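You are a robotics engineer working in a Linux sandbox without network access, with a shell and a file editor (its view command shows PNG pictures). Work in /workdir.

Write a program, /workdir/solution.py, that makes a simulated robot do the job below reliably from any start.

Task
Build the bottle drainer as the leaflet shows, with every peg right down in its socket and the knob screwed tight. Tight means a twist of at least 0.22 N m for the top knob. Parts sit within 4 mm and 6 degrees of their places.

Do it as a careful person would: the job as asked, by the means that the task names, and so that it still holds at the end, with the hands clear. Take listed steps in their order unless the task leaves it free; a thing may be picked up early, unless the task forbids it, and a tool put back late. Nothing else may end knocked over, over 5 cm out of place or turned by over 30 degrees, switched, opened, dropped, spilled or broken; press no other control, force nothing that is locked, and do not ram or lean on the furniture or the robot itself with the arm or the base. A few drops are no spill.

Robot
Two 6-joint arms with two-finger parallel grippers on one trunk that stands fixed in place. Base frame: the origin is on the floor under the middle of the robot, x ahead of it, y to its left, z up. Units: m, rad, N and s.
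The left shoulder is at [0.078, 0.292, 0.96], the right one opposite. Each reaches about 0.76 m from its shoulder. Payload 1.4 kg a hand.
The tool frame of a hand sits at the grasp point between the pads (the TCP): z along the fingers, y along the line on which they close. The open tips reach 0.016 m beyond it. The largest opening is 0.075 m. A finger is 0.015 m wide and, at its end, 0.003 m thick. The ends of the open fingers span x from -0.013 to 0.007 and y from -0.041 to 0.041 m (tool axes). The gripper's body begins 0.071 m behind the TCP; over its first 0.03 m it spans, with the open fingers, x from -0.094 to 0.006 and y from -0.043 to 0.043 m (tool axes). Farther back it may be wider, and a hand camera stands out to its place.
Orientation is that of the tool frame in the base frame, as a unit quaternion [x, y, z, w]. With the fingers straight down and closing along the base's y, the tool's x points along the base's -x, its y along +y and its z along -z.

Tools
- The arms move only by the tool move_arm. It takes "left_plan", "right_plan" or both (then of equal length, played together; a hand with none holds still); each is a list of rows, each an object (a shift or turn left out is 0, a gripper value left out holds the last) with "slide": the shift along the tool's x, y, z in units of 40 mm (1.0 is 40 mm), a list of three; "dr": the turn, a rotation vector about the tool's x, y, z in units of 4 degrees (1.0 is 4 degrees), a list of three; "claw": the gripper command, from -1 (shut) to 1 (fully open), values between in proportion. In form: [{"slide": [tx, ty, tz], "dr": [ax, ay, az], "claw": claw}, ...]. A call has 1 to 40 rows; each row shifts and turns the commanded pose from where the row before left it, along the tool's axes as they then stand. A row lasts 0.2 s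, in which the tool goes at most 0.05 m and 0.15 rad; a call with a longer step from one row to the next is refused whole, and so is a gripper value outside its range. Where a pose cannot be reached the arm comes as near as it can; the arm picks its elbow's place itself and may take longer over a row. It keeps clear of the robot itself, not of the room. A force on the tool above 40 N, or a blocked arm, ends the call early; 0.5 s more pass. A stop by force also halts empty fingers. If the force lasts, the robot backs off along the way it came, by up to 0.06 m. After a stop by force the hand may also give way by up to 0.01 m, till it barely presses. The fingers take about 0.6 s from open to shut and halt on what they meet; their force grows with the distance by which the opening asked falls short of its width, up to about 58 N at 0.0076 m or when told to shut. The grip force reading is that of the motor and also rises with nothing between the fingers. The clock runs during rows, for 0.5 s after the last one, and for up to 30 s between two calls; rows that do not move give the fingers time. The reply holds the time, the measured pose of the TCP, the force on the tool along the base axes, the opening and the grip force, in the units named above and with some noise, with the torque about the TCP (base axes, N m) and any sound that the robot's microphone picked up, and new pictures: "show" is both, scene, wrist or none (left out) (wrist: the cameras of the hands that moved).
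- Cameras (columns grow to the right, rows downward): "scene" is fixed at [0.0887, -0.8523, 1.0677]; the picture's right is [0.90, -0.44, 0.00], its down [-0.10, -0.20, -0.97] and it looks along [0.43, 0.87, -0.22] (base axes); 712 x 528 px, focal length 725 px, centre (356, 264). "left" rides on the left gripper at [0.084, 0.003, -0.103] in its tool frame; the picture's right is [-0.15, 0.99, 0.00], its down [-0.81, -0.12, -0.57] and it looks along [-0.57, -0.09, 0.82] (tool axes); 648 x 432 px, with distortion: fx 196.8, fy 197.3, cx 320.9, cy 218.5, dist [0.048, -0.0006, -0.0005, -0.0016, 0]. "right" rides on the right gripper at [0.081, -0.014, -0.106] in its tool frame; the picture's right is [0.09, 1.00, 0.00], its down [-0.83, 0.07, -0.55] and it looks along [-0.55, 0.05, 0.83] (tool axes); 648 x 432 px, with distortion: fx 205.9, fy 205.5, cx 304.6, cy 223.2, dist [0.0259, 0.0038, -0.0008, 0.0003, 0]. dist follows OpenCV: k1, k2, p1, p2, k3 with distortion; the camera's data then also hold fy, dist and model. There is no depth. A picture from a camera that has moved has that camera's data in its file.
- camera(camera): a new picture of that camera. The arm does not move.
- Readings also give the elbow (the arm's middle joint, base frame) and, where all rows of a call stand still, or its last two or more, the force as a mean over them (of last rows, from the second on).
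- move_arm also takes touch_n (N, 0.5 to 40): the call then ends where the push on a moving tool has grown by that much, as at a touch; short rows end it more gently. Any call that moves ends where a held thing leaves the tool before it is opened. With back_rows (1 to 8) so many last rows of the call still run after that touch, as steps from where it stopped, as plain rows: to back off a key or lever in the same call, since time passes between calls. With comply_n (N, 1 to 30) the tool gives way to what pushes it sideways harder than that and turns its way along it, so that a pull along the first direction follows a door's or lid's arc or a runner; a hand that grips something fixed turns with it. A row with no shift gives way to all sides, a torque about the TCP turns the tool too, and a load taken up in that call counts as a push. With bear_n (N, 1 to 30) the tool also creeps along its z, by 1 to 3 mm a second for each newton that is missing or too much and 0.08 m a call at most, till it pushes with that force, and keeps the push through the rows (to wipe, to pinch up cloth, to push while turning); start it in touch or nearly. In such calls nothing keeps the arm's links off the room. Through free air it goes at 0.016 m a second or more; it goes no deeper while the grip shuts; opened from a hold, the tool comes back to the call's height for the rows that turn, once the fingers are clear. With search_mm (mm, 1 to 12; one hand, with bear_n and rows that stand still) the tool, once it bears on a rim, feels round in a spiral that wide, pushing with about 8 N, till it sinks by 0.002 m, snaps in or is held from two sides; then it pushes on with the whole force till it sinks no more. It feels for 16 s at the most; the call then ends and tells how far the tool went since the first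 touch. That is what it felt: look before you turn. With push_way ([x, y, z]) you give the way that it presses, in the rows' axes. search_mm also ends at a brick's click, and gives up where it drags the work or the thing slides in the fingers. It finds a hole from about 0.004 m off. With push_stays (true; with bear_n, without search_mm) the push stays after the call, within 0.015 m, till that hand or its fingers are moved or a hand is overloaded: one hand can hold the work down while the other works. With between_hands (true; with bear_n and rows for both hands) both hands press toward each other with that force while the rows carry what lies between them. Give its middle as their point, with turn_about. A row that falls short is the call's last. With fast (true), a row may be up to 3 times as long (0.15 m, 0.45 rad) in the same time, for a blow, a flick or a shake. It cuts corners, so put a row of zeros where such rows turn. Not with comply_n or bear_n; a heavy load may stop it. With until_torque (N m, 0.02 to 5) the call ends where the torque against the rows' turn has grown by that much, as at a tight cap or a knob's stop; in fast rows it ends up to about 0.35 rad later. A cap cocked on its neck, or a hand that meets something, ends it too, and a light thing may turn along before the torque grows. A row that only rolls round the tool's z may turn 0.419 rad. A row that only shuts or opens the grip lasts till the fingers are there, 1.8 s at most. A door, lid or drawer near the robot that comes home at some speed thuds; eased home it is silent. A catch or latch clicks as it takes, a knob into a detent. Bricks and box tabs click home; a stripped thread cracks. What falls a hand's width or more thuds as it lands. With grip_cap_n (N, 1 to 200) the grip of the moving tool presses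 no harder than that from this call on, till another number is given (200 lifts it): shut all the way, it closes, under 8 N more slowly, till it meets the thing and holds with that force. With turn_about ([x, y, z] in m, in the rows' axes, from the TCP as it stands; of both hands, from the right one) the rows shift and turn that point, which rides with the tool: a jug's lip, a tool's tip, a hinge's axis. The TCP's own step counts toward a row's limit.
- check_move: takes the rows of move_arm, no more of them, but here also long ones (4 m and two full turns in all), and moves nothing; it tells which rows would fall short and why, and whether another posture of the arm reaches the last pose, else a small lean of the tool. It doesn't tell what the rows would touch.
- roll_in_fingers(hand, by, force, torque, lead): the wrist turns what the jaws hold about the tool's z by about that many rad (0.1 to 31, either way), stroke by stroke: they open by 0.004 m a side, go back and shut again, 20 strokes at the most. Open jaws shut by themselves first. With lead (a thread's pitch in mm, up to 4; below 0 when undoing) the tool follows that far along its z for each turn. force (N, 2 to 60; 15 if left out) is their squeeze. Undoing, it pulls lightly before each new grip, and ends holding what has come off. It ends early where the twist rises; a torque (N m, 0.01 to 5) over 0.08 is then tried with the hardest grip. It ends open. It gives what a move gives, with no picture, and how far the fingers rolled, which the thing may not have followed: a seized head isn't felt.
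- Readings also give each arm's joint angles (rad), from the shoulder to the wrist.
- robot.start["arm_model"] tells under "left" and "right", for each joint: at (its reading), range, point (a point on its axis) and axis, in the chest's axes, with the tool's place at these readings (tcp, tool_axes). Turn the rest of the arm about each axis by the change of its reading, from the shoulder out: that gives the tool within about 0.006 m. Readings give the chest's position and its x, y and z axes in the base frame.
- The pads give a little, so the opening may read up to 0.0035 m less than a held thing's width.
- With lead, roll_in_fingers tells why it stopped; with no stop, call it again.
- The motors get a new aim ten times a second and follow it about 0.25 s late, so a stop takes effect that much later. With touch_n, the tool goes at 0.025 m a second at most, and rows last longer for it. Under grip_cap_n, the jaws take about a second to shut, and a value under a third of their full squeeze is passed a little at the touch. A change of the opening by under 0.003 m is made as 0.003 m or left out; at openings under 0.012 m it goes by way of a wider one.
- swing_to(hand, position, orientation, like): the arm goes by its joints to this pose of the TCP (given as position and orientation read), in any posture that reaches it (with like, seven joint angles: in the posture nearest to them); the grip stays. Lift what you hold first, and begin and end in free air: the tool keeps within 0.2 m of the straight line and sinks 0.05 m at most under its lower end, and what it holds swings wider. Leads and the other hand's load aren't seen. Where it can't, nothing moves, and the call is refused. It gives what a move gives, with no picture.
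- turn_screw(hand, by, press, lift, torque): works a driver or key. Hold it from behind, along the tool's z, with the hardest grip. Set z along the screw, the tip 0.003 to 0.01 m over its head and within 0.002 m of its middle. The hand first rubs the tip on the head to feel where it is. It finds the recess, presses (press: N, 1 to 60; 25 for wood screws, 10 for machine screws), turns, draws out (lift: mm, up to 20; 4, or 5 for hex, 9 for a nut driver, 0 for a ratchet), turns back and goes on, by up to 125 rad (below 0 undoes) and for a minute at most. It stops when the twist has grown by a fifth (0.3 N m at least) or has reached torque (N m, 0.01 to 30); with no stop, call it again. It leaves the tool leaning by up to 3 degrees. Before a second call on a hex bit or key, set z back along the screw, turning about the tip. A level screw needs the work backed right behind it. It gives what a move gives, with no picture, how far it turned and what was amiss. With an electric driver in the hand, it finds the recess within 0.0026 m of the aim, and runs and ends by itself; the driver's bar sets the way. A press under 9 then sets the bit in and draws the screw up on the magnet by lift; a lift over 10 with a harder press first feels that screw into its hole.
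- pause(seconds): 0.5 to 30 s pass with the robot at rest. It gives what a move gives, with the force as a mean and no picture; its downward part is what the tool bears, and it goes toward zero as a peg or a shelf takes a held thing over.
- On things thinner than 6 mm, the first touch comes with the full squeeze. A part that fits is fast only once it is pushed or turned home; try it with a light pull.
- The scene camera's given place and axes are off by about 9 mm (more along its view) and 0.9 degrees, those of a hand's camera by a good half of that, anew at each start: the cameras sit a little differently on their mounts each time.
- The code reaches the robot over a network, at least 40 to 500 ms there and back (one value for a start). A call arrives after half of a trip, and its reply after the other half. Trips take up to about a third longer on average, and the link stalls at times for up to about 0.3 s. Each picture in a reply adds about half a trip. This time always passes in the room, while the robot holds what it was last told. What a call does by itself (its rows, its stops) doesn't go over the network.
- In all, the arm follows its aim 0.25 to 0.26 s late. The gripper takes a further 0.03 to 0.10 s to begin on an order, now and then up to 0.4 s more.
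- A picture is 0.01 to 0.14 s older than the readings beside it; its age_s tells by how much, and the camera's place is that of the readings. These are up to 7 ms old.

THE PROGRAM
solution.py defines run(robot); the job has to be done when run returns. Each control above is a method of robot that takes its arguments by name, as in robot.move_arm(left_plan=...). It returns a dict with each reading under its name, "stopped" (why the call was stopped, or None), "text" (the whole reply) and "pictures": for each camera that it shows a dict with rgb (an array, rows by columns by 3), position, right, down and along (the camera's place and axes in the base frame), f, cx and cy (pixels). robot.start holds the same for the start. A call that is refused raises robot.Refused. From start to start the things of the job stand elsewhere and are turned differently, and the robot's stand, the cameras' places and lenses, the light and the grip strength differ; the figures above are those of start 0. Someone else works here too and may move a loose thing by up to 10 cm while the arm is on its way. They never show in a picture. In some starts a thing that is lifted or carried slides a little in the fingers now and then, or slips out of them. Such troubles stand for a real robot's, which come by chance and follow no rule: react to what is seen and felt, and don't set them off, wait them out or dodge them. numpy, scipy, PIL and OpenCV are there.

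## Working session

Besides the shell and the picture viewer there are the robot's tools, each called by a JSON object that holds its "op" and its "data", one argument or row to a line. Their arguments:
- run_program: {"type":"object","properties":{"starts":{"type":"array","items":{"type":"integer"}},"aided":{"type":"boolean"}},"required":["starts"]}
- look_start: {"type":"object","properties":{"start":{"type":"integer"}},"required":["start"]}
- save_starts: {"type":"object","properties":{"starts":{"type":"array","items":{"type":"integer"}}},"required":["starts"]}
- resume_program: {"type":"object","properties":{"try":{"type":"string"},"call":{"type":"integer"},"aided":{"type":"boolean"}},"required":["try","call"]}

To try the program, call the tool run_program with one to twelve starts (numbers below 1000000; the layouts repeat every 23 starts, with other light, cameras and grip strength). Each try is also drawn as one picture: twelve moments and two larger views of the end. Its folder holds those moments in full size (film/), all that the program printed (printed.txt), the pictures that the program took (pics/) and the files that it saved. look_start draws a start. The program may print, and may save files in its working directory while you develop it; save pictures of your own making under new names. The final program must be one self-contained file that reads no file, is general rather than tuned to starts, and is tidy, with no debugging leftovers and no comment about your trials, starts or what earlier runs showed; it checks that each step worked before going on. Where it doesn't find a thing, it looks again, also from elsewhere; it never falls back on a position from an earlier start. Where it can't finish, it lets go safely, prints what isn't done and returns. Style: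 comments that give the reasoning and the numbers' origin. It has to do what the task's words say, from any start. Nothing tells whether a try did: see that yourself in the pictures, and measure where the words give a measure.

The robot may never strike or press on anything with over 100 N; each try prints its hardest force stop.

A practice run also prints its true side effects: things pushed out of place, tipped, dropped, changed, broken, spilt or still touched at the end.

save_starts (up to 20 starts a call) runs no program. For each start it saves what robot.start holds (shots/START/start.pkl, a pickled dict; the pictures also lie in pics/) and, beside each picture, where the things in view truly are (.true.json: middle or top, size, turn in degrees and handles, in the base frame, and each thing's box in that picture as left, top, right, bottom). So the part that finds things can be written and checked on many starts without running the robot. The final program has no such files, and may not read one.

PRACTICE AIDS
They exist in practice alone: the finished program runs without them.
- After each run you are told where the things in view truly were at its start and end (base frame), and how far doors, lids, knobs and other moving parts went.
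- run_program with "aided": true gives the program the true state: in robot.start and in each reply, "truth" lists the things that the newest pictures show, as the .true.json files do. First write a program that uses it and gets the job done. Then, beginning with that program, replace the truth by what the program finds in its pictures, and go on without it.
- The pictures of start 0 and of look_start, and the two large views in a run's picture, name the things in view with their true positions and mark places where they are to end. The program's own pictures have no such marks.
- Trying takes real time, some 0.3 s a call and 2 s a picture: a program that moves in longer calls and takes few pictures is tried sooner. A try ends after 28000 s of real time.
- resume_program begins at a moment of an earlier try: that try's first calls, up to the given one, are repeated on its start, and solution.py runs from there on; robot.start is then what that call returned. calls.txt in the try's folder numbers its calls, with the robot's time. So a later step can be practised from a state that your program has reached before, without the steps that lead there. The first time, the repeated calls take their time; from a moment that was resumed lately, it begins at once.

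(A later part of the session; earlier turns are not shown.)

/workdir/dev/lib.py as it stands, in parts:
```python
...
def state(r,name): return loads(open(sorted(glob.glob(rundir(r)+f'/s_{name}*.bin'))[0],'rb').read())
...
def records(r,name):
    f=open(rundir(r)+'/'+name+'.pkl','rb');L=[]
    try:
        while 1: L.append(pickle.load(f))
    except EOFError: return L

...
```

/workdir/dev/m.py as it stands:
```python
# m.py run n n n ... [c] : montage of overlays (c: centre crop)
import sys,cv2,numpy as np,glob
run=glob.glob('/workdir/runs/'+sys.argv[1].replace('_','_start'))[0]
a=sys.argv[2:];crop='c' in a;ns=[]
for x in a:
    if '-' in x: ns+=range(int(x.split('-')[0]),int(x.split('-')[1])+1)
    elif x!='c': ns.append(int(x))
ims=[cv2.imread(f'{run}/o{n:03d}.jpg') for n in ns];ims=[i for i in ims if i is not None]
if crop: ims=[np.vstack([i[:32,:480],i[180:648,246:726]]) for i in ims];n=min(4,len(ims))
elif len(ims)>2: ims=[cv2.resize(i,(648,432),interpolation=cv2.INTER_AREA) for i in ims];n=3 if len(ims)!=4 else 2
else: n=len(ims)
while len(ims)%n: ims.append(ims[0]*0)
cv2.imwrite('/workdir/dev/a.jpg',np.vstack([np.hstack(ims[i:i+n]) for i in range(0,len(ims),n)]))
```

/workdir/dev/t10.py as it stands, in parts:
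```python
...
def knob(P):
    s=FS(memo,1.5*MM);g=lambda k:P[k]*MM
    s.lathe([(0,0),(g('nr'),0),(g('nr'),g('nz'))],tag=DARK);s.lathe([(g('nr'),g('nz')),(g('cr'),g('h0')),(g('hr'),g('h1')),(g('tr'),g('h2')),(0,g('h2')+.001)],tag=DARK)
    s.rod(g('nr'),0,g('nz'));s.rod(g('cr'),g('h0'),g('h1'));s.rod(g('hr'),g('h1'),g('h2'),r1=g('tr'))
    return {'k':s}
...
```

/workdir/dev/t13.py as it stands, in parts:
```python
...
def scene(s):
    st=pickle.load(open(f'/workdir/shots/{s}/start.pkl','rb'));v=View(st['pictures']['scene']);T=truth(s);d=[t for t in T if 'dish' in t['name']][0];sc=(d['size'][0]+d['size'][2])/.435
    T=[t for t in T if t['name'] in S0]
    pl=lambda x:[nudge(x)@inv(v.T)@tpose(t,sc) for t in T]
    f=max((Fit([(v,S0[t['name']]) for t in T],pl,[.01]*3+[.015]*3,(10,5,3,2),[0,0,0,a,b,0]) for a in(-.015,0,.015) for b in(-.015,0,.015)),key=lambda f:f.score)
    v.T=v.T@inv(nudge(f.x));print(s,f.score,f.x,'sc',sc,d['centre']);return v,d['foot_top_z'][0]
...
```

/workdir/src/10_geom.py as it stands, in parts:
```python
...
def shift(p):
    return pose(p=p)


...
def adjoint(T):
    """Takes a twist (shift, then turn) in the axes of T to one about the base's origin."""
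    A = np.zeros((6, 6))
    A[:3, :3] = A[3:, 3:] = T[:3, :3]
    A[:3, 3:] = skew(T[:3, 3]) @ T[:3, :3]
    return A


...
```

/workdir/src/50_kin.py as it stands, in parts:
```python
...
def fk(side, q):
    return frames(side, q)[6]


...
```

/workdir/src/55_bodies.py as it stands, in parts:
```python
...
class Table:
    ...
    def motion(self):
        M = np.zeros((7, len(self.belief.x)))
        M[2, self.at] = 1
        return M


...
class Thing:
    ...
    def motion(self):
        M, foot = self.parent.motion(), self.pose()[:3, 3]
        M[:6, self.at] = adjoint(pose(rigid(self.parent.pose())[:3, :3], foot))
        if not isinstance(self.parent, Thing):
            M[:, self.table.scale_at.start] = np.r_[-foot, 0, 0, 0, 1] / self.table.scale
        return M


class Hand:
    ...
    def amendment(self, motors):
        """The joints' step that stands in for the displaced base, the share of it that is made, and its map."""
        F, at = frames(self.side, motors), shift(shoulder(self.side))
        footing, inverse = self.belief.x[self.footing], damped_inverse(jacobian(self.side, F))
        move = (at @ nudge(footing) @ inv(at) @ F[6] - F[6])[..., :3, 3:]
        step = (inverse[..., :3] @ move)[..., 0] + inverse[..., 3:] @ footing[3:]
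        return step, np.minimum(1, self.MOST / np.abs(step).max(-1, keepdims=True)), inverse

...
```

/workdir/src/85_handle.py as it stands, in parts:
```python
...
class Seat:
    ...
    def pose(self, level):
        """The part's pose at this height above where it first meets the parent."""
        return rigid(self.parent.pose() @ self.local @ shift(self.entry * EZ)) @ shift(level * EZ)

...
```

View /workdir/runs/039_start125/film.png

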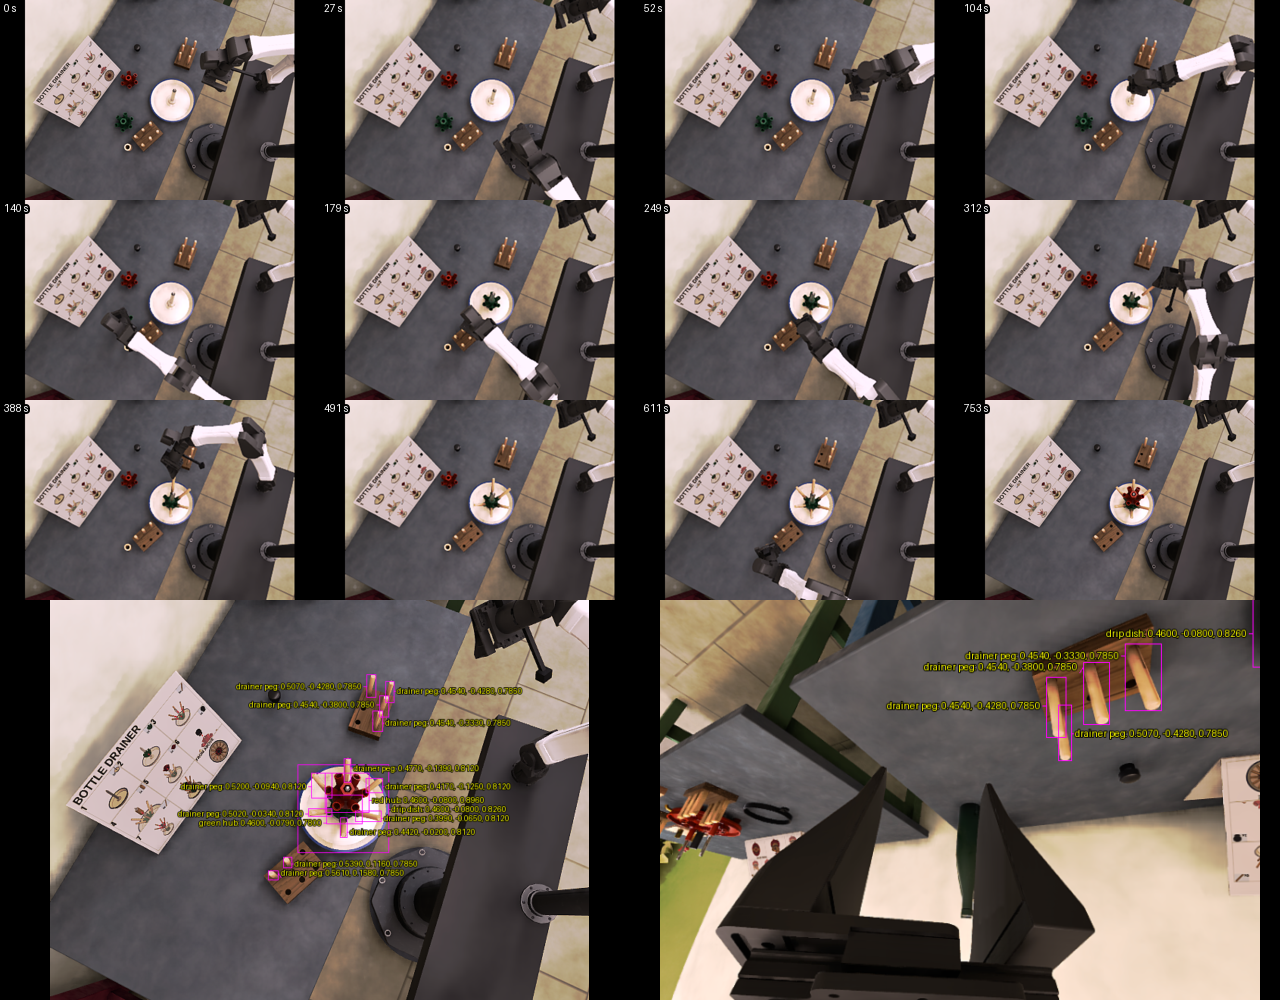

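```bash
cd /workdir/dev; python m.py 039_125 64-68; grep -E "LAG|^P" ../runs/039_start125/dbg.txt | sed -n '/^P63/,$p' | cut -c1-260; cat ../src/70_arm.py ../src/75_space.py
```

```text
P63 c312 t709 right release<fill<<lambda> [ 0.3  0.1 -0.1] dis 0.76/441 red 0.71/315 spa 0.79/13 rac 0.79/129 peg 0.94/15 peg 0.95/20 peg 0.95/16 peg 0.92/53 z 0.7208 s 1.059
LAG 1 0.571 0.132 2.07 -0.054 1.838 0.143 -0.0 -1.0 -1.0 1.0 0.0 0.0 -6.9 -7.0 -11.6 6.0 -2.2 4.1 0.0442 -5.7 -8.2 -12.2 4.5 -5.8 -4.5 1.8 -1.0 -0.9 -0.3 -0.3 1.7 0.0 -8.8 -14.8 -3.5 -13.0 0.0 0.0
LAG 1 -0.04 1.396 0.546 0.265 1.536 -0.047 -1.0 1.0 -1.0 1.0 -1.0 -1.0 6.2 59.7 -90.2 48.9 -7.4 -8.4 0.0522 -5.3 41.0 -52.5 28.6 -10.8 -8.0 1.8 -1.0 -1.1 -0.1 0.0 1.3 0.0 -9.1 -15.0 -2.5 -13.1 0.0 0.0
P64 c315 t722 right confirm<grasp<take [ 0. -0. -0.] kno! 0.04/98 z 0.7208 s 1.059
LAG 1 0.138 0.95 0.909 0.726 1.456 -0.202 1.0 -1.0 1.0 1.0 -1.0 -1.0 0.1 -4.3 -17.1 26.4 -12.7 -11.1 0.0522 2.1 -7.7 -9.6 16.3 -9.8 -8.7 2.0 -0.3 -1.1 -0.2 0.1 1.7 0.0 -10.1 -12.9 -2.9 -13.1 0.0 0.0
P65 c317 t726 right look_at<seek<fetch [-0.1 -0.6 -0. ] dis 0.83/75 kno 0.62/77 peg 0.88/29 z 0.7208 s 1.059
LAG 1 -0.025 1.403 0.531 0.272 1.539 -0.042 -1.0 1.0 -1.0 -1.0 1.0 1.0 -6.5 56.0 -81.0 26.4 7.4 1.1 0.0522 -4.7 45.9 -63.3 15.3 5.8 4.0 2.0 -0.6 -1.0 -0.1 0.7 2.0 0.0 -9.7 -12.7 -2.4 -13.3 0.0 0.0
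P66 c319 t731 right confirm<grasp<take [0. 0. 0.] kno! 0.05/101 z 0.7208 s 1.059
LAG 1 -0.193 0.856 1.126 0.532 1.206 -0.454 -1.0 -1.0 1.0 1.0 -1.0 -1.0 -5.9 -8.0 -10.6 14.7 -11.7 -11.6 0.0522 -4.5 -5.6 -12.0 19.1 -9.7 -9.1 2.2 -1.0 -1.2 -0.8 1.2 1.9 0.0 -9.6 -12.8 -2.8 -13.3 0.0 0.0
P67 c321 t736 right look_at<seek<fetch [-0.1 -0.  -0. ] dis 0.80/12 kno 0.68/56 z 0.7208 s 1.059
LAG 1 -0.022 1.399 0.537 0.27 1.543 -0.045 1.0 1.0 -1.0 -1.0 1.0 1.0 0.8 62.0 -91.9 30.4 5.0 2.7 0.0522 1.4 48.2 -67.2 17.2 5.7 3.0 2.2 -1.1 -1.1 -0.8 0.8 2.1 0.0 -10.6 -12.9 -3.3 -13.5 0.0 0.0
P68 c323 t742 right confirm<grasp<take [-0.4  0.  -0.1] kno 0.63/103 z 0.7210 s 1.059
LAG 1 -0.655 -0.196 1.835 1.103 1.607 0.023 -1.0 -1.0 1.0 1.0 1.0 1.0 -2.1 8.2 -4.0 12.1 7.9 0.1 0.0522 -0.6 0.5 6.5 3.0 10.0 6.3 2.5 -1.2 -1.3 -0.7 0.9 2.1 0.0 -10.6 -12.3 -3.0 -13.6 0.0 0.0
# ---------------------------------------------------------------- driving an arm

class Trouble(Exception):
    """A step went otherwise than planned."""


class NoWay(Trouble):
    """A move was not begun, since there is no room or reach for it."""


def wrench(force, point, torque=(0, 0, 0)):
    """A force through a point, and a torque, as force and moment about the base's origin."""
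    return np.r_[force, np.cross(point, force) + torque]


class Arm:
    """Leads a hand through true postures, making up for its errors, friction and softness.

    Each motor is a spring between its aim and its angle. So the aim has to lead by the friction,
    and by the give under any force that the hand is to exert; what it leads by beyond that tells
    the force that the hand meets.
    """

    # How far a moving motor trails its aim (rad), how much that grows for each N m of the arm's
    # weight, and how it scatters: calibrated as aim less reading at the end of free moves.
    FRICTION = np.array([4.3, 3.7, 9.4, 10.2, 8.4, 6.5]) * 1e-3
    BEARING = np.array([0, 0.3, 0, 0, 0, 0])
    SCATTER = np.array([1.1, 1.6, 1.8, 2.3, 1.2, 1.2]) * 1e-3
    # The commanded pose (m, rad) jitters from call to call, and slowly drifts from the sum of the rows.
    JITTER, DRIFT = np.repeat([[0.45, 1.9], [0.15, 0.25]], 3, axis=1) * 1e-3
    ROW = 0.044, 0.14       # m and rad: a little under what move_arm allows in a row

    def __init__(self, robot, belief, name, side):
        self.robot, self.name, self.side, self.hand = robot, name, side, Hand(belief, side)
        # What the aim has to make up for: friction, drift, the share of the arm's own weight that
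        # each motor leaves unbalanced, and the weight in the hand.
        self.trim = Belief()
        self.friction = self.trim.add(0.15 * self.FRICTION, self.FRICTION)
        self.drift, _, self.weight = map(self.trim.add, (3 * self.DRIFT, [0.018] * 6, [0]))
        self.aim, self.give, self.opening = self.motors(robot.start), np.zeros(6), OPEN
        self.read(robot.start)
        self.camera = Camera(self.hand, robot.start['pictures'][name])
        self.way_out = None     # the pose to which the hand can safely back off from a tight place

    def motors(self, reply):
        """The motors' angles; they come rounded to 0.1 degree, and the TCP's reading refines them."""
        q = np.delete(reply[f'{self.name}_joint angles'], 2)
        F = frames(self.side, q)
        J = jacobian(self.side, F)[:3]
        return q + J.T @ np.linalg.solve(J @ J.T + 0.02 * np.eye(3), reply[f'{self.name}_position'] - F[6][:3, 3])

    def leads(self, q):
        """How far each motor trails its aim in a posture, for each unit of each part of the trim."""
        F = frames(self.side, q)
        J, torques = jacobian(self.side, F), weight_torques(self.side, F)
        return np.c_[np.diag(1 + self.BEARING * np.abs(torques)), damped_inverse(J),
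                     np.diag(torques / STIFFNESS), J[2] / STIFFNESS]

    def read(self, reply):
        """Takes in the readings of a reply."""
        motors = self.motors(reply)
        self.trim.loosen(self.drift, np.diag(self.DRIFT))
        give = self.give + self.leads(motors)[:, self.weight] @ self.trim.x[self.weight]
        self.hand.moved(motors, np.tanh((self.aim - motors) / 0.002), STIFFNESS * give)
        self.hand.gap = max(0.0, reply[f'{self.name}_finger_gap'])
        self.torque = np.array(reply[f'{self.name}_ft_torque'])
        self.force = np.array(reply[f'{self.name}_ft_force'])  # dev

    def bear(self, weight):
        """Takes up a load of about this weight, or none."""
        self.trim.forget(self.weight)
        self.trim.x[self.weight] = weight
        self.trim.loosen(self.weight, 0.3 * weight * np.eye(1))

    def relax(self):
        """Sets the aim to where the arm is; after a stop this also makes the aim known again."""
        self.aim, self.give = np.clip(self.hand.motors, LOW + 0.01, HIGH - 0.01), np.zeros(6)
        self.trim.forget(self.drift)
        self.trim.loosen(self.drift, np.diag(3 * self.DRIFT))
        T = fk(self.side, self.aim)
        try:
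            self.read(self.robot.swing_to(hand=self.name, position=T[:3, 3].tolist(),
                                          orientation=Rotation.from_matrix(T[:3, :3]).as_quat().tolist(),
                                          like=np.insert(self.aim, 2, 0).tolist()))
        except self.robot.Refused as why:
            print(f'The {self.name} arm could not be set to its reading: {why}')

    def aims(self, path, wrenches):
        """The aims that take the hand through these postures while it exerts these wrenches."""
        at, ways, x = self.hand.q, None, self.trim.x
        for q, load in zip(path, np.broadcast_to(wrenches, (len(path), 6))):
            leads = self.leads(q)
            friction, weight = (leads[:, k] @ x[k] for k in (self.friction, self.weight))
            drift = leads @ x - friction - weight
            if ways is None:
                ways = np.clip((self.aim - self.hand.motors - self.give - drift - weight) / friction, -1, 1)
            # A joint that hardly has to move keeps the lead that it has.
            at, ways = q, np.sign(q - at) + (ways - np.sign(q - at)) * np.exp(-np.abs(q - at) / 0.0015)
            self.give = load @ screws(self.side, frames(self.side, q)) / STIFFNESS
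            ahead = ways * friction + weight + self.give
            sag = self.hand.flex(self.hand.motors_for(q, 1), STIFFNESS * (weight + self.give))
            motors = self.hand.motors_for(q - sag + Hand.PLAY * np.tanh(ahead / 0.002))
            yield np.clip(motors + ahead + drift, LOW - [0, 0, 0.1, 0, 0, 0] + 0.008, HIGH - 0.008)

    def rows(self, start, end):
        """The rows of move_arm from one aim to the next."""
        for n in itertools.count(1):
            T = fk(self.side, np.linspace(start, end, n + 1))
            steps = [(D[:3, 3], rotvec(D)) for D in inv(T[:-1]) @ T[1:]]
            if np.all(norm(np.array(steps)) < self.ROW):
                return [{'slide': (p / 0.04).tolist(), 'dr': (r / (4 * DEG)).tolist()} for p, r in steps]

    def play(self, path, wrenches=np.zeros(6), opening=None, free=False):
        """Runs through true postures. A move in free air also shows how great the friction is now."""
        rows, motors = [], self.hand.motors
        for aim in self.aims(path, wrenches):
            rows += self.rows(self.aim, aim)
            self.aim = aim
        rows.append({'slide': [0, 0, 0]})
        if opening is not None:
            self.opening, rows[0]['claw'] = opening, float(2 * opening / OPEN - 1)
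        for first in range(0, len(rows), 40):
            try:
                reply = self.robot.move_arm(**{f'{self.name}_plan': rows[first:first + 40]})
                self.read(reply)
                why = reply['stopped'] or 'out of reach' in reply['text'] and 'out of reach'
            except self.robot.Refused as refusal:
                why = f'refused: {refusal}'
            if why:
                self.relax()
                raise Trouble(f'the {self.name} arm stopped short ({why})')
        if free:
            moved = self.hand.motors - motors if len(path) < 4 else path[-1] - path[-4]
            self.learn(np.sign(moved) * (np.abs(moved) > 0.002) * (np.abs(self.hand.motors - motors) > 0.002))

    def learn(self, ways):
        """Updates the trim after a free move that ended going these ways; a joint at rest tells little."""
        leads = self.leads(self.hand.motors)
        resting = (ways == 0) * 0.65 * (leads[:, self.friction] @ self.FRICTION)
        jitter = leads[:, self.drift] * self.JITTER
        leads[:, self.friction] *= ways
        log(3, 'LAG', self.side, *self.hand.motors.round(3), *ways, *((self.aim - self.hand.motors) * 1e3).round(1), self.hand.gap, *(leads @ self.trim.x * 1e3).round(1), *(self.trim.x[6:18] * 1e3).round(1), self.trim.x[-1].round(2))
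        self.trim.measure(leads, self.aim - self.hand.motors,
                          np.diag(self.SCATTER ** 2 + resting ** 2) + jitter @ jitter.T)

    def follow(self, poses, **how):
        path = self.hand.solve(poses)
        if self.hand.leeway(path).min() < -0.03:
            raise NoWay(f"the way is beyond the {self.name} arm's reach")
        self.play(path, **how)

    def slide(self, T, step=6 * MM, **how):
        """Goes straight to a pose, about this far in each row."""
        start = self.hand.pose()
        move, spin = T[:3, 3] - start[:3, 3], rotvec(T @ inv(start))
        n = int(np.ceil((norm(move) + 0.1 * norm(spin)) / step + 1e-6))
        self.follow(np.array([pose(rot(k * spin) @ start[:3, :3], start[:3, 3] + k * move)
                              for k in np.arange(1, n + 1) / n]), **how)

    def jaws(self, opening):
        """Opens or shuts the fingers. Any push is ended first, or the sprung arm would leap."""
        if self.give.any():
            self.play([self.hand.q] * 3)
        self.play([self.hand.q] * 3, opening=opening)

    def view(self):
        return View(self.robot.camera(camera=self.name)['pictures'][self.name], self.camera)


# ---------------------------------------------------------------- planning moves

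DOWN = turn(np.pi * EY)     # the hand pointing straight down, with its camera toward the robot


def slant(bearing, pitch):
    """The hand turned to a bearing, with its fingers raised forward from straight down by pitch."""
    return hinge(2, bearing) @ hinge(1, -np.asarray(pitch)) @ DOWN


class Space:
    """The room that one arm has, with its fingers so far open and with what it holds."""

    MARGIN = 18 * MM        # on the way from one place to another
    LEEWAY = 0.05           # rad kept from the joints' limits

    def __init__(self, scene, arm, opening=None, ignore=(), alone=False):
        self.hand = arm.hand
        things = [t for t in scene.known() if t not in ignore]
        other = next(c for c in scene.cameras if c is not arm.camera)
        limbs = [Limb(other.hand, k, s) for k, s in [*LINKS.items(), (6, other.shape), (6, other.hand.shape)]]
        self.solids = merge([BODY, *(limb.shape.placed(limb.pose(), 15 * MM) for limb in limbs if not alone),
                             *(t.shape.placed(t.pose()) for t in things if t.base is not arm.hand)])
        gap = max(arm.hand.gap, arm.opening) if opening is None else opening
        held = [carry(inv(arm.hand.pose()) @ t.pose(), t.shape.balls) for t in things if t.base is arm.hand]
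        self.balls = np.vstack([hand_shape(int(round(gap / MM))).balls, arm.camera.shape.balls, *held])
        # Until the table has been surveyed, the arm stays above the height of the post.
        self.floor = scene.table.height + (0 if scene.surveyed else 0.245)

    def spheres(self, q):
        F = frames(self.hand.side, q)
        return np.concatenate([carry(F[6], self.balls), *(carry(F[k], s.balls) for k, s in LINKS.items())], axis=-2)

    def clearance(self, q):
        B = self.spheres(q)
        return np.minimum(gaps(B, self.solids, 0.03), B[..., 2] - B[..., 3] - self.floor).min(-1)

    def cost(self, poses, least=0.0):
        """Rates rows of poses that belong together: the nearer a limit or a thing the worse, inf if barred."""
        q = self.hand.solve(poses)
        ok, cost = leeway(q).min(-1) > 0, np.full(q.shape[:-2], np.inf)
        if ok.any():
            q = q[ok]
            room, clear, stretched = self.hand.leeway(q).min(-1), self.clearance(q).min(-1), stretch(q).max(-1)
            twisted = norm(q[:, 0, 4:] - [np.pi / 2, 0]) ** 2
            cramped = np.exp(-np.maximum(clear, 0) / 0.006)
            cost[ok] = np.where((room > self.LEEWAY) & (clear > least),
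                                0.25 * twisted + 2 * np.exp(-room / 0.1) + 3 * stretched + 10 * stretched ** 2
                                + 3 * cramped + 6 * cramped ** 4, np.inf)
        return cost

    def route(self, goal):
        """Postures along a clear way to a posture: the shortest through a net of raised stopovers."""
        start = self.hand.q
        ends = np.array([start, goal])
        at_ends = self.clearance(ends)
        # Beyond the work stand the leaflet, bottles and a wall: no stopover lies farther out than need be.
        farthest = max(0.56, norm(self.spheres(ends)[..., :2] - shoulder(self.hand.side)[:2]).max() + 0.02)

        def between(a, b, step):
            return np.linspace(a, b, 2 + int(norm((b - a) * LEVER) / step))[1:]

        def clear(q):
            # Near either end there is only as much room as that end leaves.
            need = (at_ends - 2 * MM + 8 * margin * norm((q[:, None] - ends) * LEVER)).min(1)
            return self.clearance(q) > np.minimum(need, margin)

        for count, scatter, margin in ((0, 0, self.MARGIN), (60, 0.12, self.MARGIN), (200, 0.35, self.MARGIN),
                                       (200, 0.2, self.MARGIN / 3)):
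            stops = start + np.clip(DICE.uniform(-0.2, 1.2, (count, 1)), 0, 1) * (goal - start)
            stops += DICE.uniform(0, 3 * scatter, (count, 2)) @ [[0, -1, 0, 0.5, 0, 0], [0, -0.3, -1, 0.8, 0, 0]]
            stops += DICE.normal(0, scatter, (count, 6)) * [0.6, 0.3, 0.3, 1, 1, 1]
            # Some more lie all round both ends, to lead out of tight places.
            near = np.tile(fk(self.hand.side, ends), (count // 5, 1, 1))
            near[:, :3, 3] += 0.05 * unit(DICE.normal(0.7 * EZ, 1, (len(near), 3)))
            stops = np.vstack([stops, self.hand.solve(near)])
            stops = stops[self.hand.leeway(stops) > self.LEEWAY]
            out = norm(self.spheres(stops)[..., :2] - shoulder(self.hand.side)[:2]).max(1, initial=0)
            nodes = np.vstack([ends, stops[clear(stops) & (out < farthest)]])
            length, passed = norm((nodes[:, None] - nodes) * LEVER) + 0.03, set()
            for _ in range(150):
                total, towards = dijkstra(length, indices=1, return_predecessors=True)
                if np.isinf(total[0]):
                    break
                legs = [(0, towards[0])]
                while legs[-1][1] != 1:
                    legs.append((legs[-1][1], towards[legs[-1][1]]))
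                for a, b in legs:
                    if (a, b) not in passed and not clear(between(nodes[a], nodes[b], 0.01)).all():
                        length[a, b] = length[b, a] = np.inf
                        break
                    passed.add((a, b))
                else:
                    path = np.vstack([start, *(between(nodes[a], nodes[b], 0.035) for a, b in legs)])
                    return np.vstack([path[1:-1], path[-1] + 0.3 * (path[-2] - path[-1]), goal])
        raise NoWay('there is no clear way for the arm')

    def viewpoint(self, camera, point, distance, pitch, aside=0.0):
        """A posture from which the camera sees a point, as near to the view asked for as can be."""
        to_point = point - shoulder(self.hand.side)
        turned, tilted, farther, skewed = np.array(list(itertools.product(
            np.arange(-60, 61, 20) * DEG, np.arange(-30, 46, 15) * DEG, (1, 1.25, 1.6, 2.1), (-0.5, 0, 0.5)))).T
        T = slant(np.arctan2(to_point[1], to_point[0]) + aside + turned, pitch + tilted)
        # The part of the picture that the fingers leave free lies a little off the tool's z.
        sight = distance * farther[:, None] * unit([-0.22, 0, 0.97] + skewed[:, None] * EY)
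        T[:, :3, 3] = point - (T[:, :3, :3] @ (camera.mount[:3, 3] + sight)[..., None])[..., 0]
        unlike = 2 * turned ** 2 + 3 * tilted ** 2 + 3 * np.log(farther) + skewed ** 2
        cost = self.cost(T[:, None], self.MARGIN) + unlike
        planes, bounds = self.solids
        for k in np.argsort(cost)[:np.isfinite(cost).sum()]:
            eye = apply(T[k], camera.mount[:3, 3])
            short = (point - eye) * (1 - 0.06 / norm(point - eye))
            if not hidden(short[None], (planes @ shift(eye), bounds - [*eye, 0]))[0]:
                return self.hand.solve(T[k])
        raise NoWay('there is no place to look from')
```

View /workdir/dev/a.jpg

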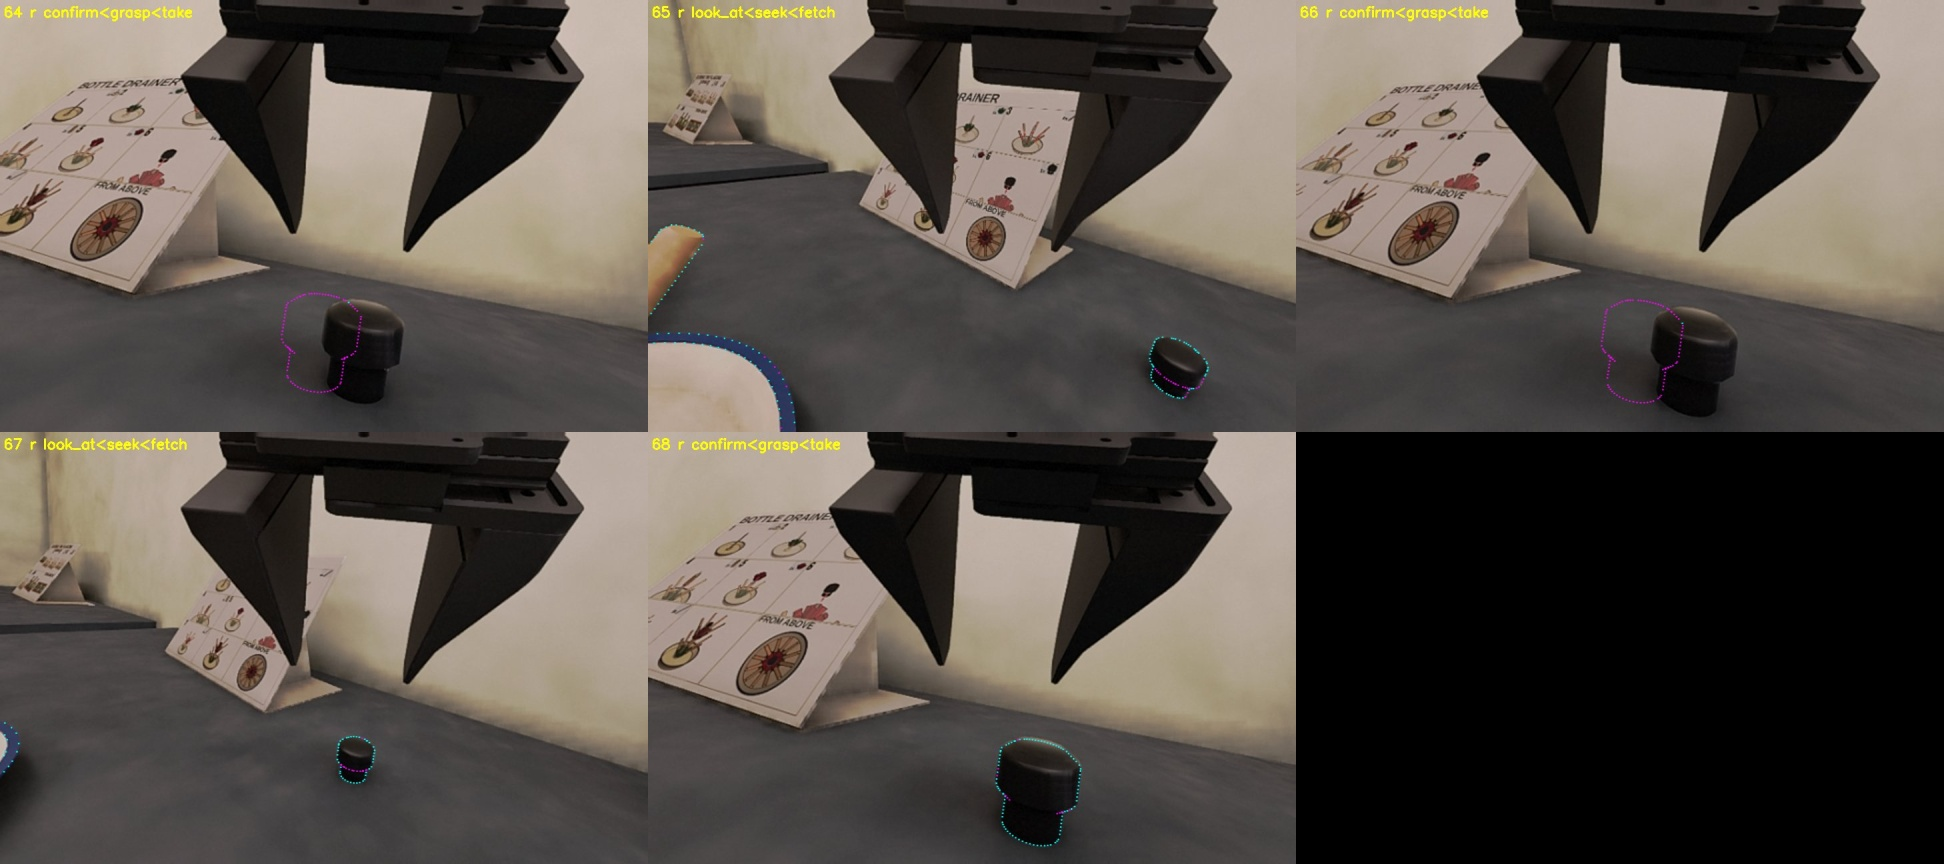

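```bash
cd /workdir/dev; cat > t57.py <<'E'
from lib import *
C=records('039_125','calls')
for i in range(313,324):
    n,x=C[i]
    q=np.array(x['right_joint angles']);print(i,n,q,x['right_position'],(fk(1,np.delete(q,2))[:3,3]-x['right_position']).round(4),x['right_ft_force'],[t['centre'] for t in x.get('truth') or [] if 'knob' in t['name']])
print(C[314][1]['text'])
E
python t57.py; sed -n 115,253p ../src/55_bodies.py; cat ../src/50_kin.py
```

```text
313 move_arm [ 0.571  0.133  0.     2.07  -0.054  1.838  0.143] [0.4693, -0.0822, 0.9604] [-0.     0.    -0.001] [1.3, 0.1, -1.9] []
314 move_arm [-0.04   1.396  0.     0.546  0.265  1.536 -0.047] [0.7567, -0.3243, 0.7946] [0. 0. 0.] [-5.0, -0.2, 1.2] []
class Hand:
    """Where a hand truly is: its motors' angles plus the errors that the pictures reveal.

    The sizes of these errors are calibrated against the hand cameras, over the whole workspace.
    """

    FLEX = np.array([0, 0.86, 0.4, 5.5, 14, 0]) * 1e-3      # rad per N m of the arm's own weight
    PLAY = np.array([2.4, 0.7, 0.2, 0.3, 0.7, 0.8]) * 1e-3  # rad that a link trails its motor
    WOBBLE = np.array([0.8, 1.0, 1.0, 1.8, 1.8, 1.8]) * 1e-3    # what is left, changing with the posture
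    MOST = 0.15     # rad: the amendment grows as the elbow straightens, and is cut short at this size
    halo = 1.5 * MM

    def __init__(self, belief, side):
        self.belief, self.side = belief, side
        self.offsets, self.wobble = belief.add([0.035, 0.008, 0.009, 0.045, 0.022, 0.04]), belief.add(self.WOBBLE)
        # The readings are amended as if the arm's base stood elsewhere, such that in spite of the
        # joints' offsets the TCP is about right while the hand points down.
        self.footing = belief.add([0.002, 0.003, 0.002, 0.004, 0.007, 0.005], [0, 0, 0, 0, -0.021, 0])
        for part, joint, lever in ((0, 2, 0.24), (0, 3, 0.24), (2, 3, -0.044), (5, 0, -side), (5, 4, 0.33 * side)):
            belief.tie(self.footing.start + part, self.offsets.start + joint, lever)
        self.motors, self.drive, self.gap = np.zeros(6), np.zeros(6), OPEN
        self.sag, self.known = np.zeros(6), (None, None, None)

    def moved(self, motors, drive, torques=0.0):
        """Takes new motor angles, the way (-1 to 1) in which each leans on its link, and what it exerts."""
        keep = 0.97 * np.exp(-np.abs(motors - self.motors).sum() / 0.8)
        self.belief.forget(self.wobble, keep)
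        self.belief.loosen(self.wobble, np.diag(self.WOBBLE) * np.sqrt(1 - keep ** 2))
        self.motors, self.drive, self.sag = motors, drive, self.flex(motors, torques)

    def loosen(self):
        self.belief.loosen(self.wobble, np.diag(6 * self.WOBBLE))

    def flex(self, q, torques):
        return self.FLEX * (weight_torques(self.side, frames(self.side, q)) - torques)

    @property
    def shape(self):
        return hand_shape(int(round(self.gap / MM)))

    def amendment(self, motors):
        """The joints' step that stands in for the displaced base, the share of it that is made, and its map."""
        F, at = frames(self.side, motors), shift(shoulder(self.side))
        footing, inverse = self.belief.x[self.footing], damped_inverse(jacobian(self.side, F))
        move = (at @ nudge(footing) @ inv(at) @ F[6] - F[6])[..., :3, 3:]
        step = (inverse[..., :3] @ move)[..., 0] + inverse[..., 3:] @ footing[3:]
        return step, np.minimum(1, self.MOST / np.abs(step).max(-1, keepdims=True)), inverse

    def motors_for(self, q, rounds=8):
        """The motors' angles that give this true posture, sag and play apart."""
        motors = bare = q - self.belief.x[self.offsets] - self.belief.x[self.wobble]
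        for _ in range(rounds):
            step, share, _ = self.amendment(np.nan_to_num(motors))
            motors = bare - share * step
        return motors

    def posture(self):
        """The links' true angles and poses."""
        x = self.belief.x
        bare = self.motors + x[self.offsets] + x[self.wobble] + self.sag - self.PLAY * self.drive
        key = bare.tobytes() + x[self.footing].tobytes()
        if self.known[0] != key:
            step, share, _ = self.amendment(self.motors)
            self.known = key, bare + share * step, frames(self.side, bare + share * step)
        return self.known[1:]

    @property
    def q(self):
        return self.posture()[0]

    def pose(self, link=6):
        return self.posture()[1][link]

    def solve(self, T):
        return ik(self.side, T)

    def leeway(self, q):
        return np.minimum(leeway(self.motors_for(q - self.sag, 2)), leeway(q) + 0.02)

    def motion(self):
        step, share, inverse = self.amendment(self.motors)
        rate, k = inverse @ adjoint(shift(shoulder(self.side) - self.pose()[:3, 3])), np.abs(step).argmax()
        M = np.zeros((7, len(self.belief.x)))
        M[:6, self.offsets] = M[:6, self.wobble] = screws(self.side, self.posture()[1])
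        M[:6, self.footing] = M[:6, self.offsets] @ (share * (rate - (share < 1) * np.outer(step / step[k], rate[k])))
        return M


class Limb:
    """A shape that rides on a link of an arm."""

    halo = 0.0

    def __init__(self, hand, link, shape):
        self.hand, self.link, self.shape, self.motion = hand, link, shape, hand.motion

    def pose(self):
        return self.hand.pose(self.link)


class Camera:
    """A hand's camera; it sits some millimetres (most along its view) and half a degree off its stated place."""

    def __init__(self, hand, picture):
        self.hand, self.at = hand, hand.belief.add(spread(3.5, 6, 0.35, 0.35))
        axes = Rotation.from_matrix(np.array([picture[k] for k in ('right', 'down', 'along')]).T)
        self.mount = inv(fk(hand.side, hand.motors)) @ pose(axes.as_matrix(), picture['position'])
        # Its housing, a cube of 24 mm behind the lens, and the bar that carries it from the gripper's motor.
        root, housing = mm(-14, 0, -110), apply(self.mount, mm(0, 0, -12))
        corners = np.array(list(itertools.product((-1, 1), repeat=3))) @ self.mount[:3, :3].T
        self.shape = Shape()
        self.shape.solid(housing + 16 * MM * corners)
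        self.shape.solid([p + mm(0, y, z) for p in (root, housing) for y in (-9, 9) for z in (-9, 9)])
        self.shape.beads(root, housing, 9 * MM)
        for corner in housing + 7 * MM * corners:
            self.shape.beads(corner, corner, 9 * MM)

    def pose(self):
        return self.hand.pose() @ self.mount @ nudge(self.hand.belief.x[self.at])

    def motion(self):
        M = self.hand.motion()
        M[:6, self.at] = adjoint(self.pose())
        return M

    def calibrate(self, views):
        """Finds how it sits from the open fingers' outline, starting from several distances to them."""
        belief, fingers = self.hand.belief, [Limb(self.hand, 6, finger_outline(OPEN))]
        prior, results = belief.save(), []
        for k, along in enumerate(np.arange(-20, 21, 2) * MM):
            belief.restore(prior)
            belief.x[self.at] = np.r_[along * EZ, 0, 0, 0]
            Fit(belief, views[k % len(views)], fingers, [])
            belief.P = prior[1].copy()
            results.append((np.mean([Fit(belief, view, fingers, [], 0).score for view in views]), belief.save()))
        log(1, '   fingers', [round(t[0], 2) for t in results])
        belief.restore(max(results, key=lambda result: result[0])[1])


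# ---------------------------------------------------------------- arm kinematics
# Lengths and joint ranges are those of robot.start["arm_model"]. side is -1 for the left arm and
# +1 for the right one, which mirrors it. The functions take one posture or a whole array of them.

LOW = np.array([-2.583, -1.536, 0.42, -1.536, 0.035, -2.059])   # a straighter elbow can lock
HIGH = np.array([3.019, 2.059, 3.054, 1.536, 3.107, 2.059])
UPPER_ARM, FOREARM, WRIST, CRANK = 0.264, 0.2522, 0.074, 0.2402
TOOL = np.array([0.044, 0, 0.1663])
LEVER = np.array([0.6, 0.6, 0.5, 0.25, 0.2, 0.15])      # about how far each joint is from the hand
STIFFNESS = np.array([80, 80, 80, 10, 10, 10])          # N m/rad: the torque read per rad of lag


def shoulder(side):
    return np.array([0.06, -0.3 * side, 0.96])


def hinge(axis, angle, at=(0, 0, 0)):
    """The pose, or an array of them, turned about x, y or z (0, 1 or 2)."""
    T = np.empty(np.shape(angle) + (4, 4))
    T[...] = shift(at)
    i, k = (axis + 1) % 3, (axis + 2) % 3
    T[..., i, i] = T[..., k, k] = np.cos(angle)
    T[..., k, i] = np.sin(angle)
    T[..., i, k] = -T[..., k, i]
    return T


def frames(side, q):
    """The poses of the six links and of the tool."""
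    q = np.moveaxis(np.asarray(q), -1, 0)
    steps = (hinge(2, side * q[0], shoulder(side)), hinge(1, q[1], 0.02 * EX),
             hinge(1, q[2] - CRANK, UPPER_ARM * EZ), hinge(1, q[3] + CRANK, FOREARM * EZ),
             hinge(0, side * (q[4] - np.pi / 2), WRIST * EZ), hinge(2, side * q[5]), shift(TOOL))
    return list(itertools.accumulate(steps, np.matmul))


def fk(side, q):
    return frames(side, q)[6]


def ik(side, T):
    """Joint angles for a tool pose; NaN where it is out of reach."""
    R = T[..., :3, :3]
    W = T[..., :3, 3] - R @ TOOL - shoulder(side)
    bearing = np.arctan2(W[..., 1], W[..., 0])
    M = hinge(2, -bearing)[..., :3, :3] @ R
    pitch = np.arctan2(M[..., 0, 2], M[..., 2, 2]) % (2 * np.pi)
    r = norm(W[..., :2]) - 0.02 - WRIST * np.sin(pitch)
    z = W[..., 2] - WRIST * np.cos(pitch)
    with np.errstate(invalid='ignore'):
        bend = np.arccos((r * r + z * z - UPPER_ARM ** 2 - FOREARM ** 2) / (2 * UPPER_ARM * FOREARM))
    lean = np.arctan2(r, z) - np.arctan2(FOREARM * np.sin(bend), UPPER_ARM + FOREARM * np.cos(bend))
    return np.stack([side * bearing, lean, bend + CRANK, pitch - lean - bend - CRANK,
                     np.pi / 2 - side * np.arcsin(np.clip(M[..., 1, 2], -1, 1)),
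                     side * np.arctan2(M[..., 1, 0], M[..., 1, 1])], axis=-1)


def leeway(q):
    """How far the posture is from the nearest joint limit; negative beyond it or out of reach."""
    return np.nan_to_num(np.minimum(q - LOW, HIGH - q).min(-1), nan=-1.0)


def stretch(q):
    """1 for a straight elbow, falling to 0 as it bends."""
    return np.exp(-((q[..., 2] - CRANK) / 0.4) ** 2)


def screws(side, F, about=np.zeros(3)):
    """The twist (shift at a point, then turn) of each joint, as columns."""
    axes = np.stack([T[..., :3, k] for T, k in zip(F, (2, 1, 1, 1, 0, 2))], -1) * [side, 1, 1, 1, side, side]
    places = np.stack([T[..., :3, 3] - about for T in F[:6]], -1)
    return np.concatenate([np.cross(places, axes, axis=-2), axes], -2)


def jacobian(side, F):
    return screws(side, F, F[6][..., :3, 3])


def damped_inverse(J):
    return np.swapaxes(J, -1, -2) @ inv(J @ np.swapaxes(J, -1, -2) + 1e-4 * np.eye(6))


def weight_torques(side, F):
    """The torque of the arm's own weight about each joint, from rough masses of a light arm."""
    masses = ((1.4, (0, 0, 0.13)), (1.0, (0, 0, 0.125)), (0.46, (-0.04, 0, 0.06)),
              (0.4, (0, 0, 0.01)), (0.7, (0, 0, 0.07)))
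    S, torques = screws(side, F), np.zeros(6)
    for link, (mass, centre) in enumerate(masses, 1):
        weight = -9.81 * mass * EZ
        torques[:link + 1] += np.r_[weight, np.cross(apply(F[link], centre), weight)] @ S[:, :link + 1]
    return torques


# ---------------------------------------------------------------- clearances

def link_shape(a, b, r):
    s = Shape()
    s.beads(a, b, r)
    s.rod(r, -r, norm(b - a) + r, pose(swing(EZ, b - a), a), sides=8)
    return s


LINKS = {1: link_shape(mm(0, 0, 170), mm(0, 0, 264), 0.048),        # upper arm
         2: link_shape(mm(-50, 0, 30), mm(0, 0, 252), 0.042),       # forearm
         3: link_shape(mm(-45, 0, 30), mm(-55, 0, 74), 0.038)}      # wrist motor


def body_shape():
    """The shelf that carries both arms, and the mast behind it."""
    s = Shape()
    s.box((-0.11, -0.46, 0.80), (0.165, 0.46, 0.885))
    s.box((-0.12, -0.05, 0.80), (0.0, 0.05, 1.8))
    for side in (-1, 1):
        s.rod(0.06, -0.1, 0.05, shift(shoulder(side)))
    return s


BODY = body_shape().placed(np.eye(4))


def carry(T, balls):
    """Balls moved by one pose or by each of an array of poses."""
    X = balls[:, :3] @ np.swapaxes(T[..., :3, :3], -1, -2) + T[..., None, :3, 3]
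    return np.concatenate([X, np.broadcast_to(balls[:, 3:], X.shape[:-1] + (1,))], axis=-1)


def distances(A, B):
    """Gaps between each ball of A (any leading shape) and each of B."""
    a, b = A[..., :3], B[:, :3]
    squared = (a * a).sum(-1)[..., None] + (b * b).sum(-1) - 2 * a @ b.T
    return np.sqrt(np.maximum(squared, 0)) - A[..., 3:] - B[:, 3]


def gaps(balls, solids, enough):
    """For each ball its gap to the nearest solid, up to enough."""
    planes, bounds = solids
    flat = balls.reshape(-1, 4)
    out = np.full(len(flat), enough)
    for first in range(0, len(flat), 4000):
        part = flat[first:first + 4000]
        i, k = np.nonzero(distances(part, bounds) < enough)
        beyond = (planes[k, :, :3] @ part[i, :3, None])[..., 0] + planes[k, :, 3]
        np.minimum.at(out, first + i, beyond.max(1, initial=-1) - part[i, 3])
    return out.reshape(balls.shape[:-1])

Traceback (most recent call last):
  File "/workdir/dev/t57.py", line 5, in <module>
    q=np.array(x['right_joint angles']);print(i,n,q,x['right_position'],(fk(1,np.delete(q,2))[:3,3]-x['right_position']).round(4),x['right_ft_force'],[t['centre'] for t in x.get('truth') or [] if 'knob' in t['name']])
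               ~^^^^^^^^^^^^^^^^^^^^^^
KeyError: 'right_joint angles'
```

```bash
cd /workdir/dev; cat > t58.py <<'E'
from lib import *
for n in ('315','319','323'):
    c=state('039_125',n);h=c.arms[1].hand;B=h.belief
    print(h.motors,h.amendment(h.motors)[:2],c.scene.knob.pose()[:3,3],h.pose()[:3,3])
    print('  off',B.x[h.offsets]*1e3,'foot',B.x[h.footing]*1e3,np.sqrt(np.diag(B.P))[h.footing]*1e3)
    M=adjoint(shift(-h.pose()[:3,3]))@h.motion()[:6];print('  sig',np.sqrt(np.diag(M@B.P@M.T))*1e3)
E
python t58.py; cd ..; for d in runs/03[0-9]_start*; do s=${d##*start}; if [ -f $d/dbg.txt ]; then w=$(grep -m1 "way knob" $d/dbg.txt); r=$(grep -m1 "way red" $d/dbg.txt);  sp=$(grep -m1 "way spa" $d/dbg.txt); echo "$((s%23)) $d $w $r $sp"; fi; done | sort -n | awk '$6>3 || $11>3 || $15>3'
```

```text
[-0.04   1.396  0.546  0.265  1.536 -0.047] (array([ 0.052, -0.111,  0.197, -0.098,  0.002,  0.002]), array([0.761])) [ 0.768 -0.326  0.72 ] [ 0.754 -0.333  0.8  ]
  off [-53.819  -3.134  -1.72  -35.588  -9.277  19.799] foot [ -7.585   1.794   0.884  -0.261 -12.416  49.801] [ 1.494  1.98   1.45   0.908  1.335 28.835]
  sig [ 0.716  7.179  1.985  2.244  3.011 10.313]
[-0.025  1.403  0.531  0.272  1.539 -0.042] (array([ 0.053, -0.115,  0.204, -0.101,  0.002,  0.002]), array([0.736])) [ 0.768 -0.325  0.72 ] [ 0.755 -0.321  0.801]
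  off [-54.496  -3.291  -1.511 -35.837  -9.257  19.718] foot [ -7.517   1.904   0.924  -0.336 -12.354  50.45 ] [ 1.484  1.977  1.445  0.905  1.331 28.756]
  sig [ 0.619  7.568  1.923  2.213  2.931 10.814]
[-0.022  1.399  0.537  0.27   1.543 -0.045] (array([ 0.053, -0.113,  0.2  , -0.099,  0.002,  0.002]), array([0.75])) [ 0.768 -0.347  0.721] [ 0.755 -0.321  0.801]
  off [-54.277  -3.273  -1.536 -35.909  -9.333  19.576] foot [ -7.529   1.938   1.126  -0.354 -12.36   50.216] [ 0.939  1.969  1.418  0.893  1.271 28.405]
  sig [0.358 6.301 1.428 2.112 1.767 9.032]
6 runs/031_start52    way knob 1.6 1.5    way red hub 3.2 3.2    way spacer 0.1 0.1
6 runs/033_start75    way knob 1.6 1.5    way red hub 3.4 3.4    way spacer 0.1 0.1
6 runs/039_start121    way knob 1.6 1.4    way red hub 3.6 3.6    way spacer 0.1 0.1
7 runs/031_start53    way knob 8.1 8.1    way red hub 0.7 0.7    way spacer 0.6 0.6
7 runs/033_start76    way knob 4.1 4.1    way red hub 0.6 0.6    way spacer 0.5 0.5
7 runs/039_start122    way knob 3.5 3.5    way red hub 0.6 0.6    way spacer 0.5 0.5
9 runs/032_start55    way knob 9.6 9.6    way red hub 0.5 0.5    way spacer 0.5 0.5
9 runs/037_start55    way knob 9.7 9.7    way red hub 0.5 0.5    way spacer 0.4 0.4
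9 runs/039_start124    way knob 3.5 3.5    way red hub 0.5 0.5    way spacer 0.8 0.4
10 runs/032_start56    way knob 8.5 8.5    way red hub 1.6 1.6    way spacer 0.6 0.3
10 runs/039_start125    way knob 7.9 7.9    way red hub 1.5 1.5    way spacer 0.6 0.3
12 runs/032_start58    way knob inf inf    way red hub 0.8 0.8    way spacer 0.7 0.5
12 runs/037_start104    way knob 8.6 8.6    way red hub 0.9 0.9    way spacer 0.6 0.5
12 runs/037_start12    way knob 10.2 10.2    way red hub 0.6 0.6    way spacer 0.6 0.5
12 runs/039_start104    way knob 7.5 7.5    way red hub 0.9 0.9    way spacer 0.6 0.5
12 runs/039_start127    way knob 9.2 9.2    way red hub 0.7 0.7    way spacer 0.6 0.6
15 runs/032_start61    way knob 5.3 5.3    way red hub 0.4 0.4    way spacer 0.7 0.7
15 runs/039_start130    way knob 5.2 5.2    way red hub 0.4 0.4    way spacer 0.7 0.7
16 runs/032_start62    way knob 14.8 14.8    way red hub 3.4 3.4    way spacer 3.7 3.7
16 runs/033_start62    way knob inf inf    way red hub 3.0 3.0    way spacer 3.3 3.3
18 runs/031_start41    way knob 3.5 3.5    way red hub 2.3 2.3    way spacer 0.4 0.4
18 runs/033_start87    way knob 6.4 6.4    way red hub 2.2 2.2    way spacer 0.4 0.4
21 runs/032_start67    way knob 6.0 6.0    way red hub 0.5 0.5    way spacer 0.3 0.2
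21 runs/037_start113    way knob 11.1 11.1    way red hub 0.7 0.7    way spacer 0.3 0.2
21 runs/037_start67    way knob 5.9 5.9    way red hub 0.7 0.7    way spacer 0.3 0.2
22 runs/032_start68    way knob 9.2 9.2    way red hub 0.6 0.6    way spacer 0.3 0.1
22 runs/033_start68    way knob 8.4 8.4    way red hub 0.6 0.6    way spacer 0.3 0.1
```

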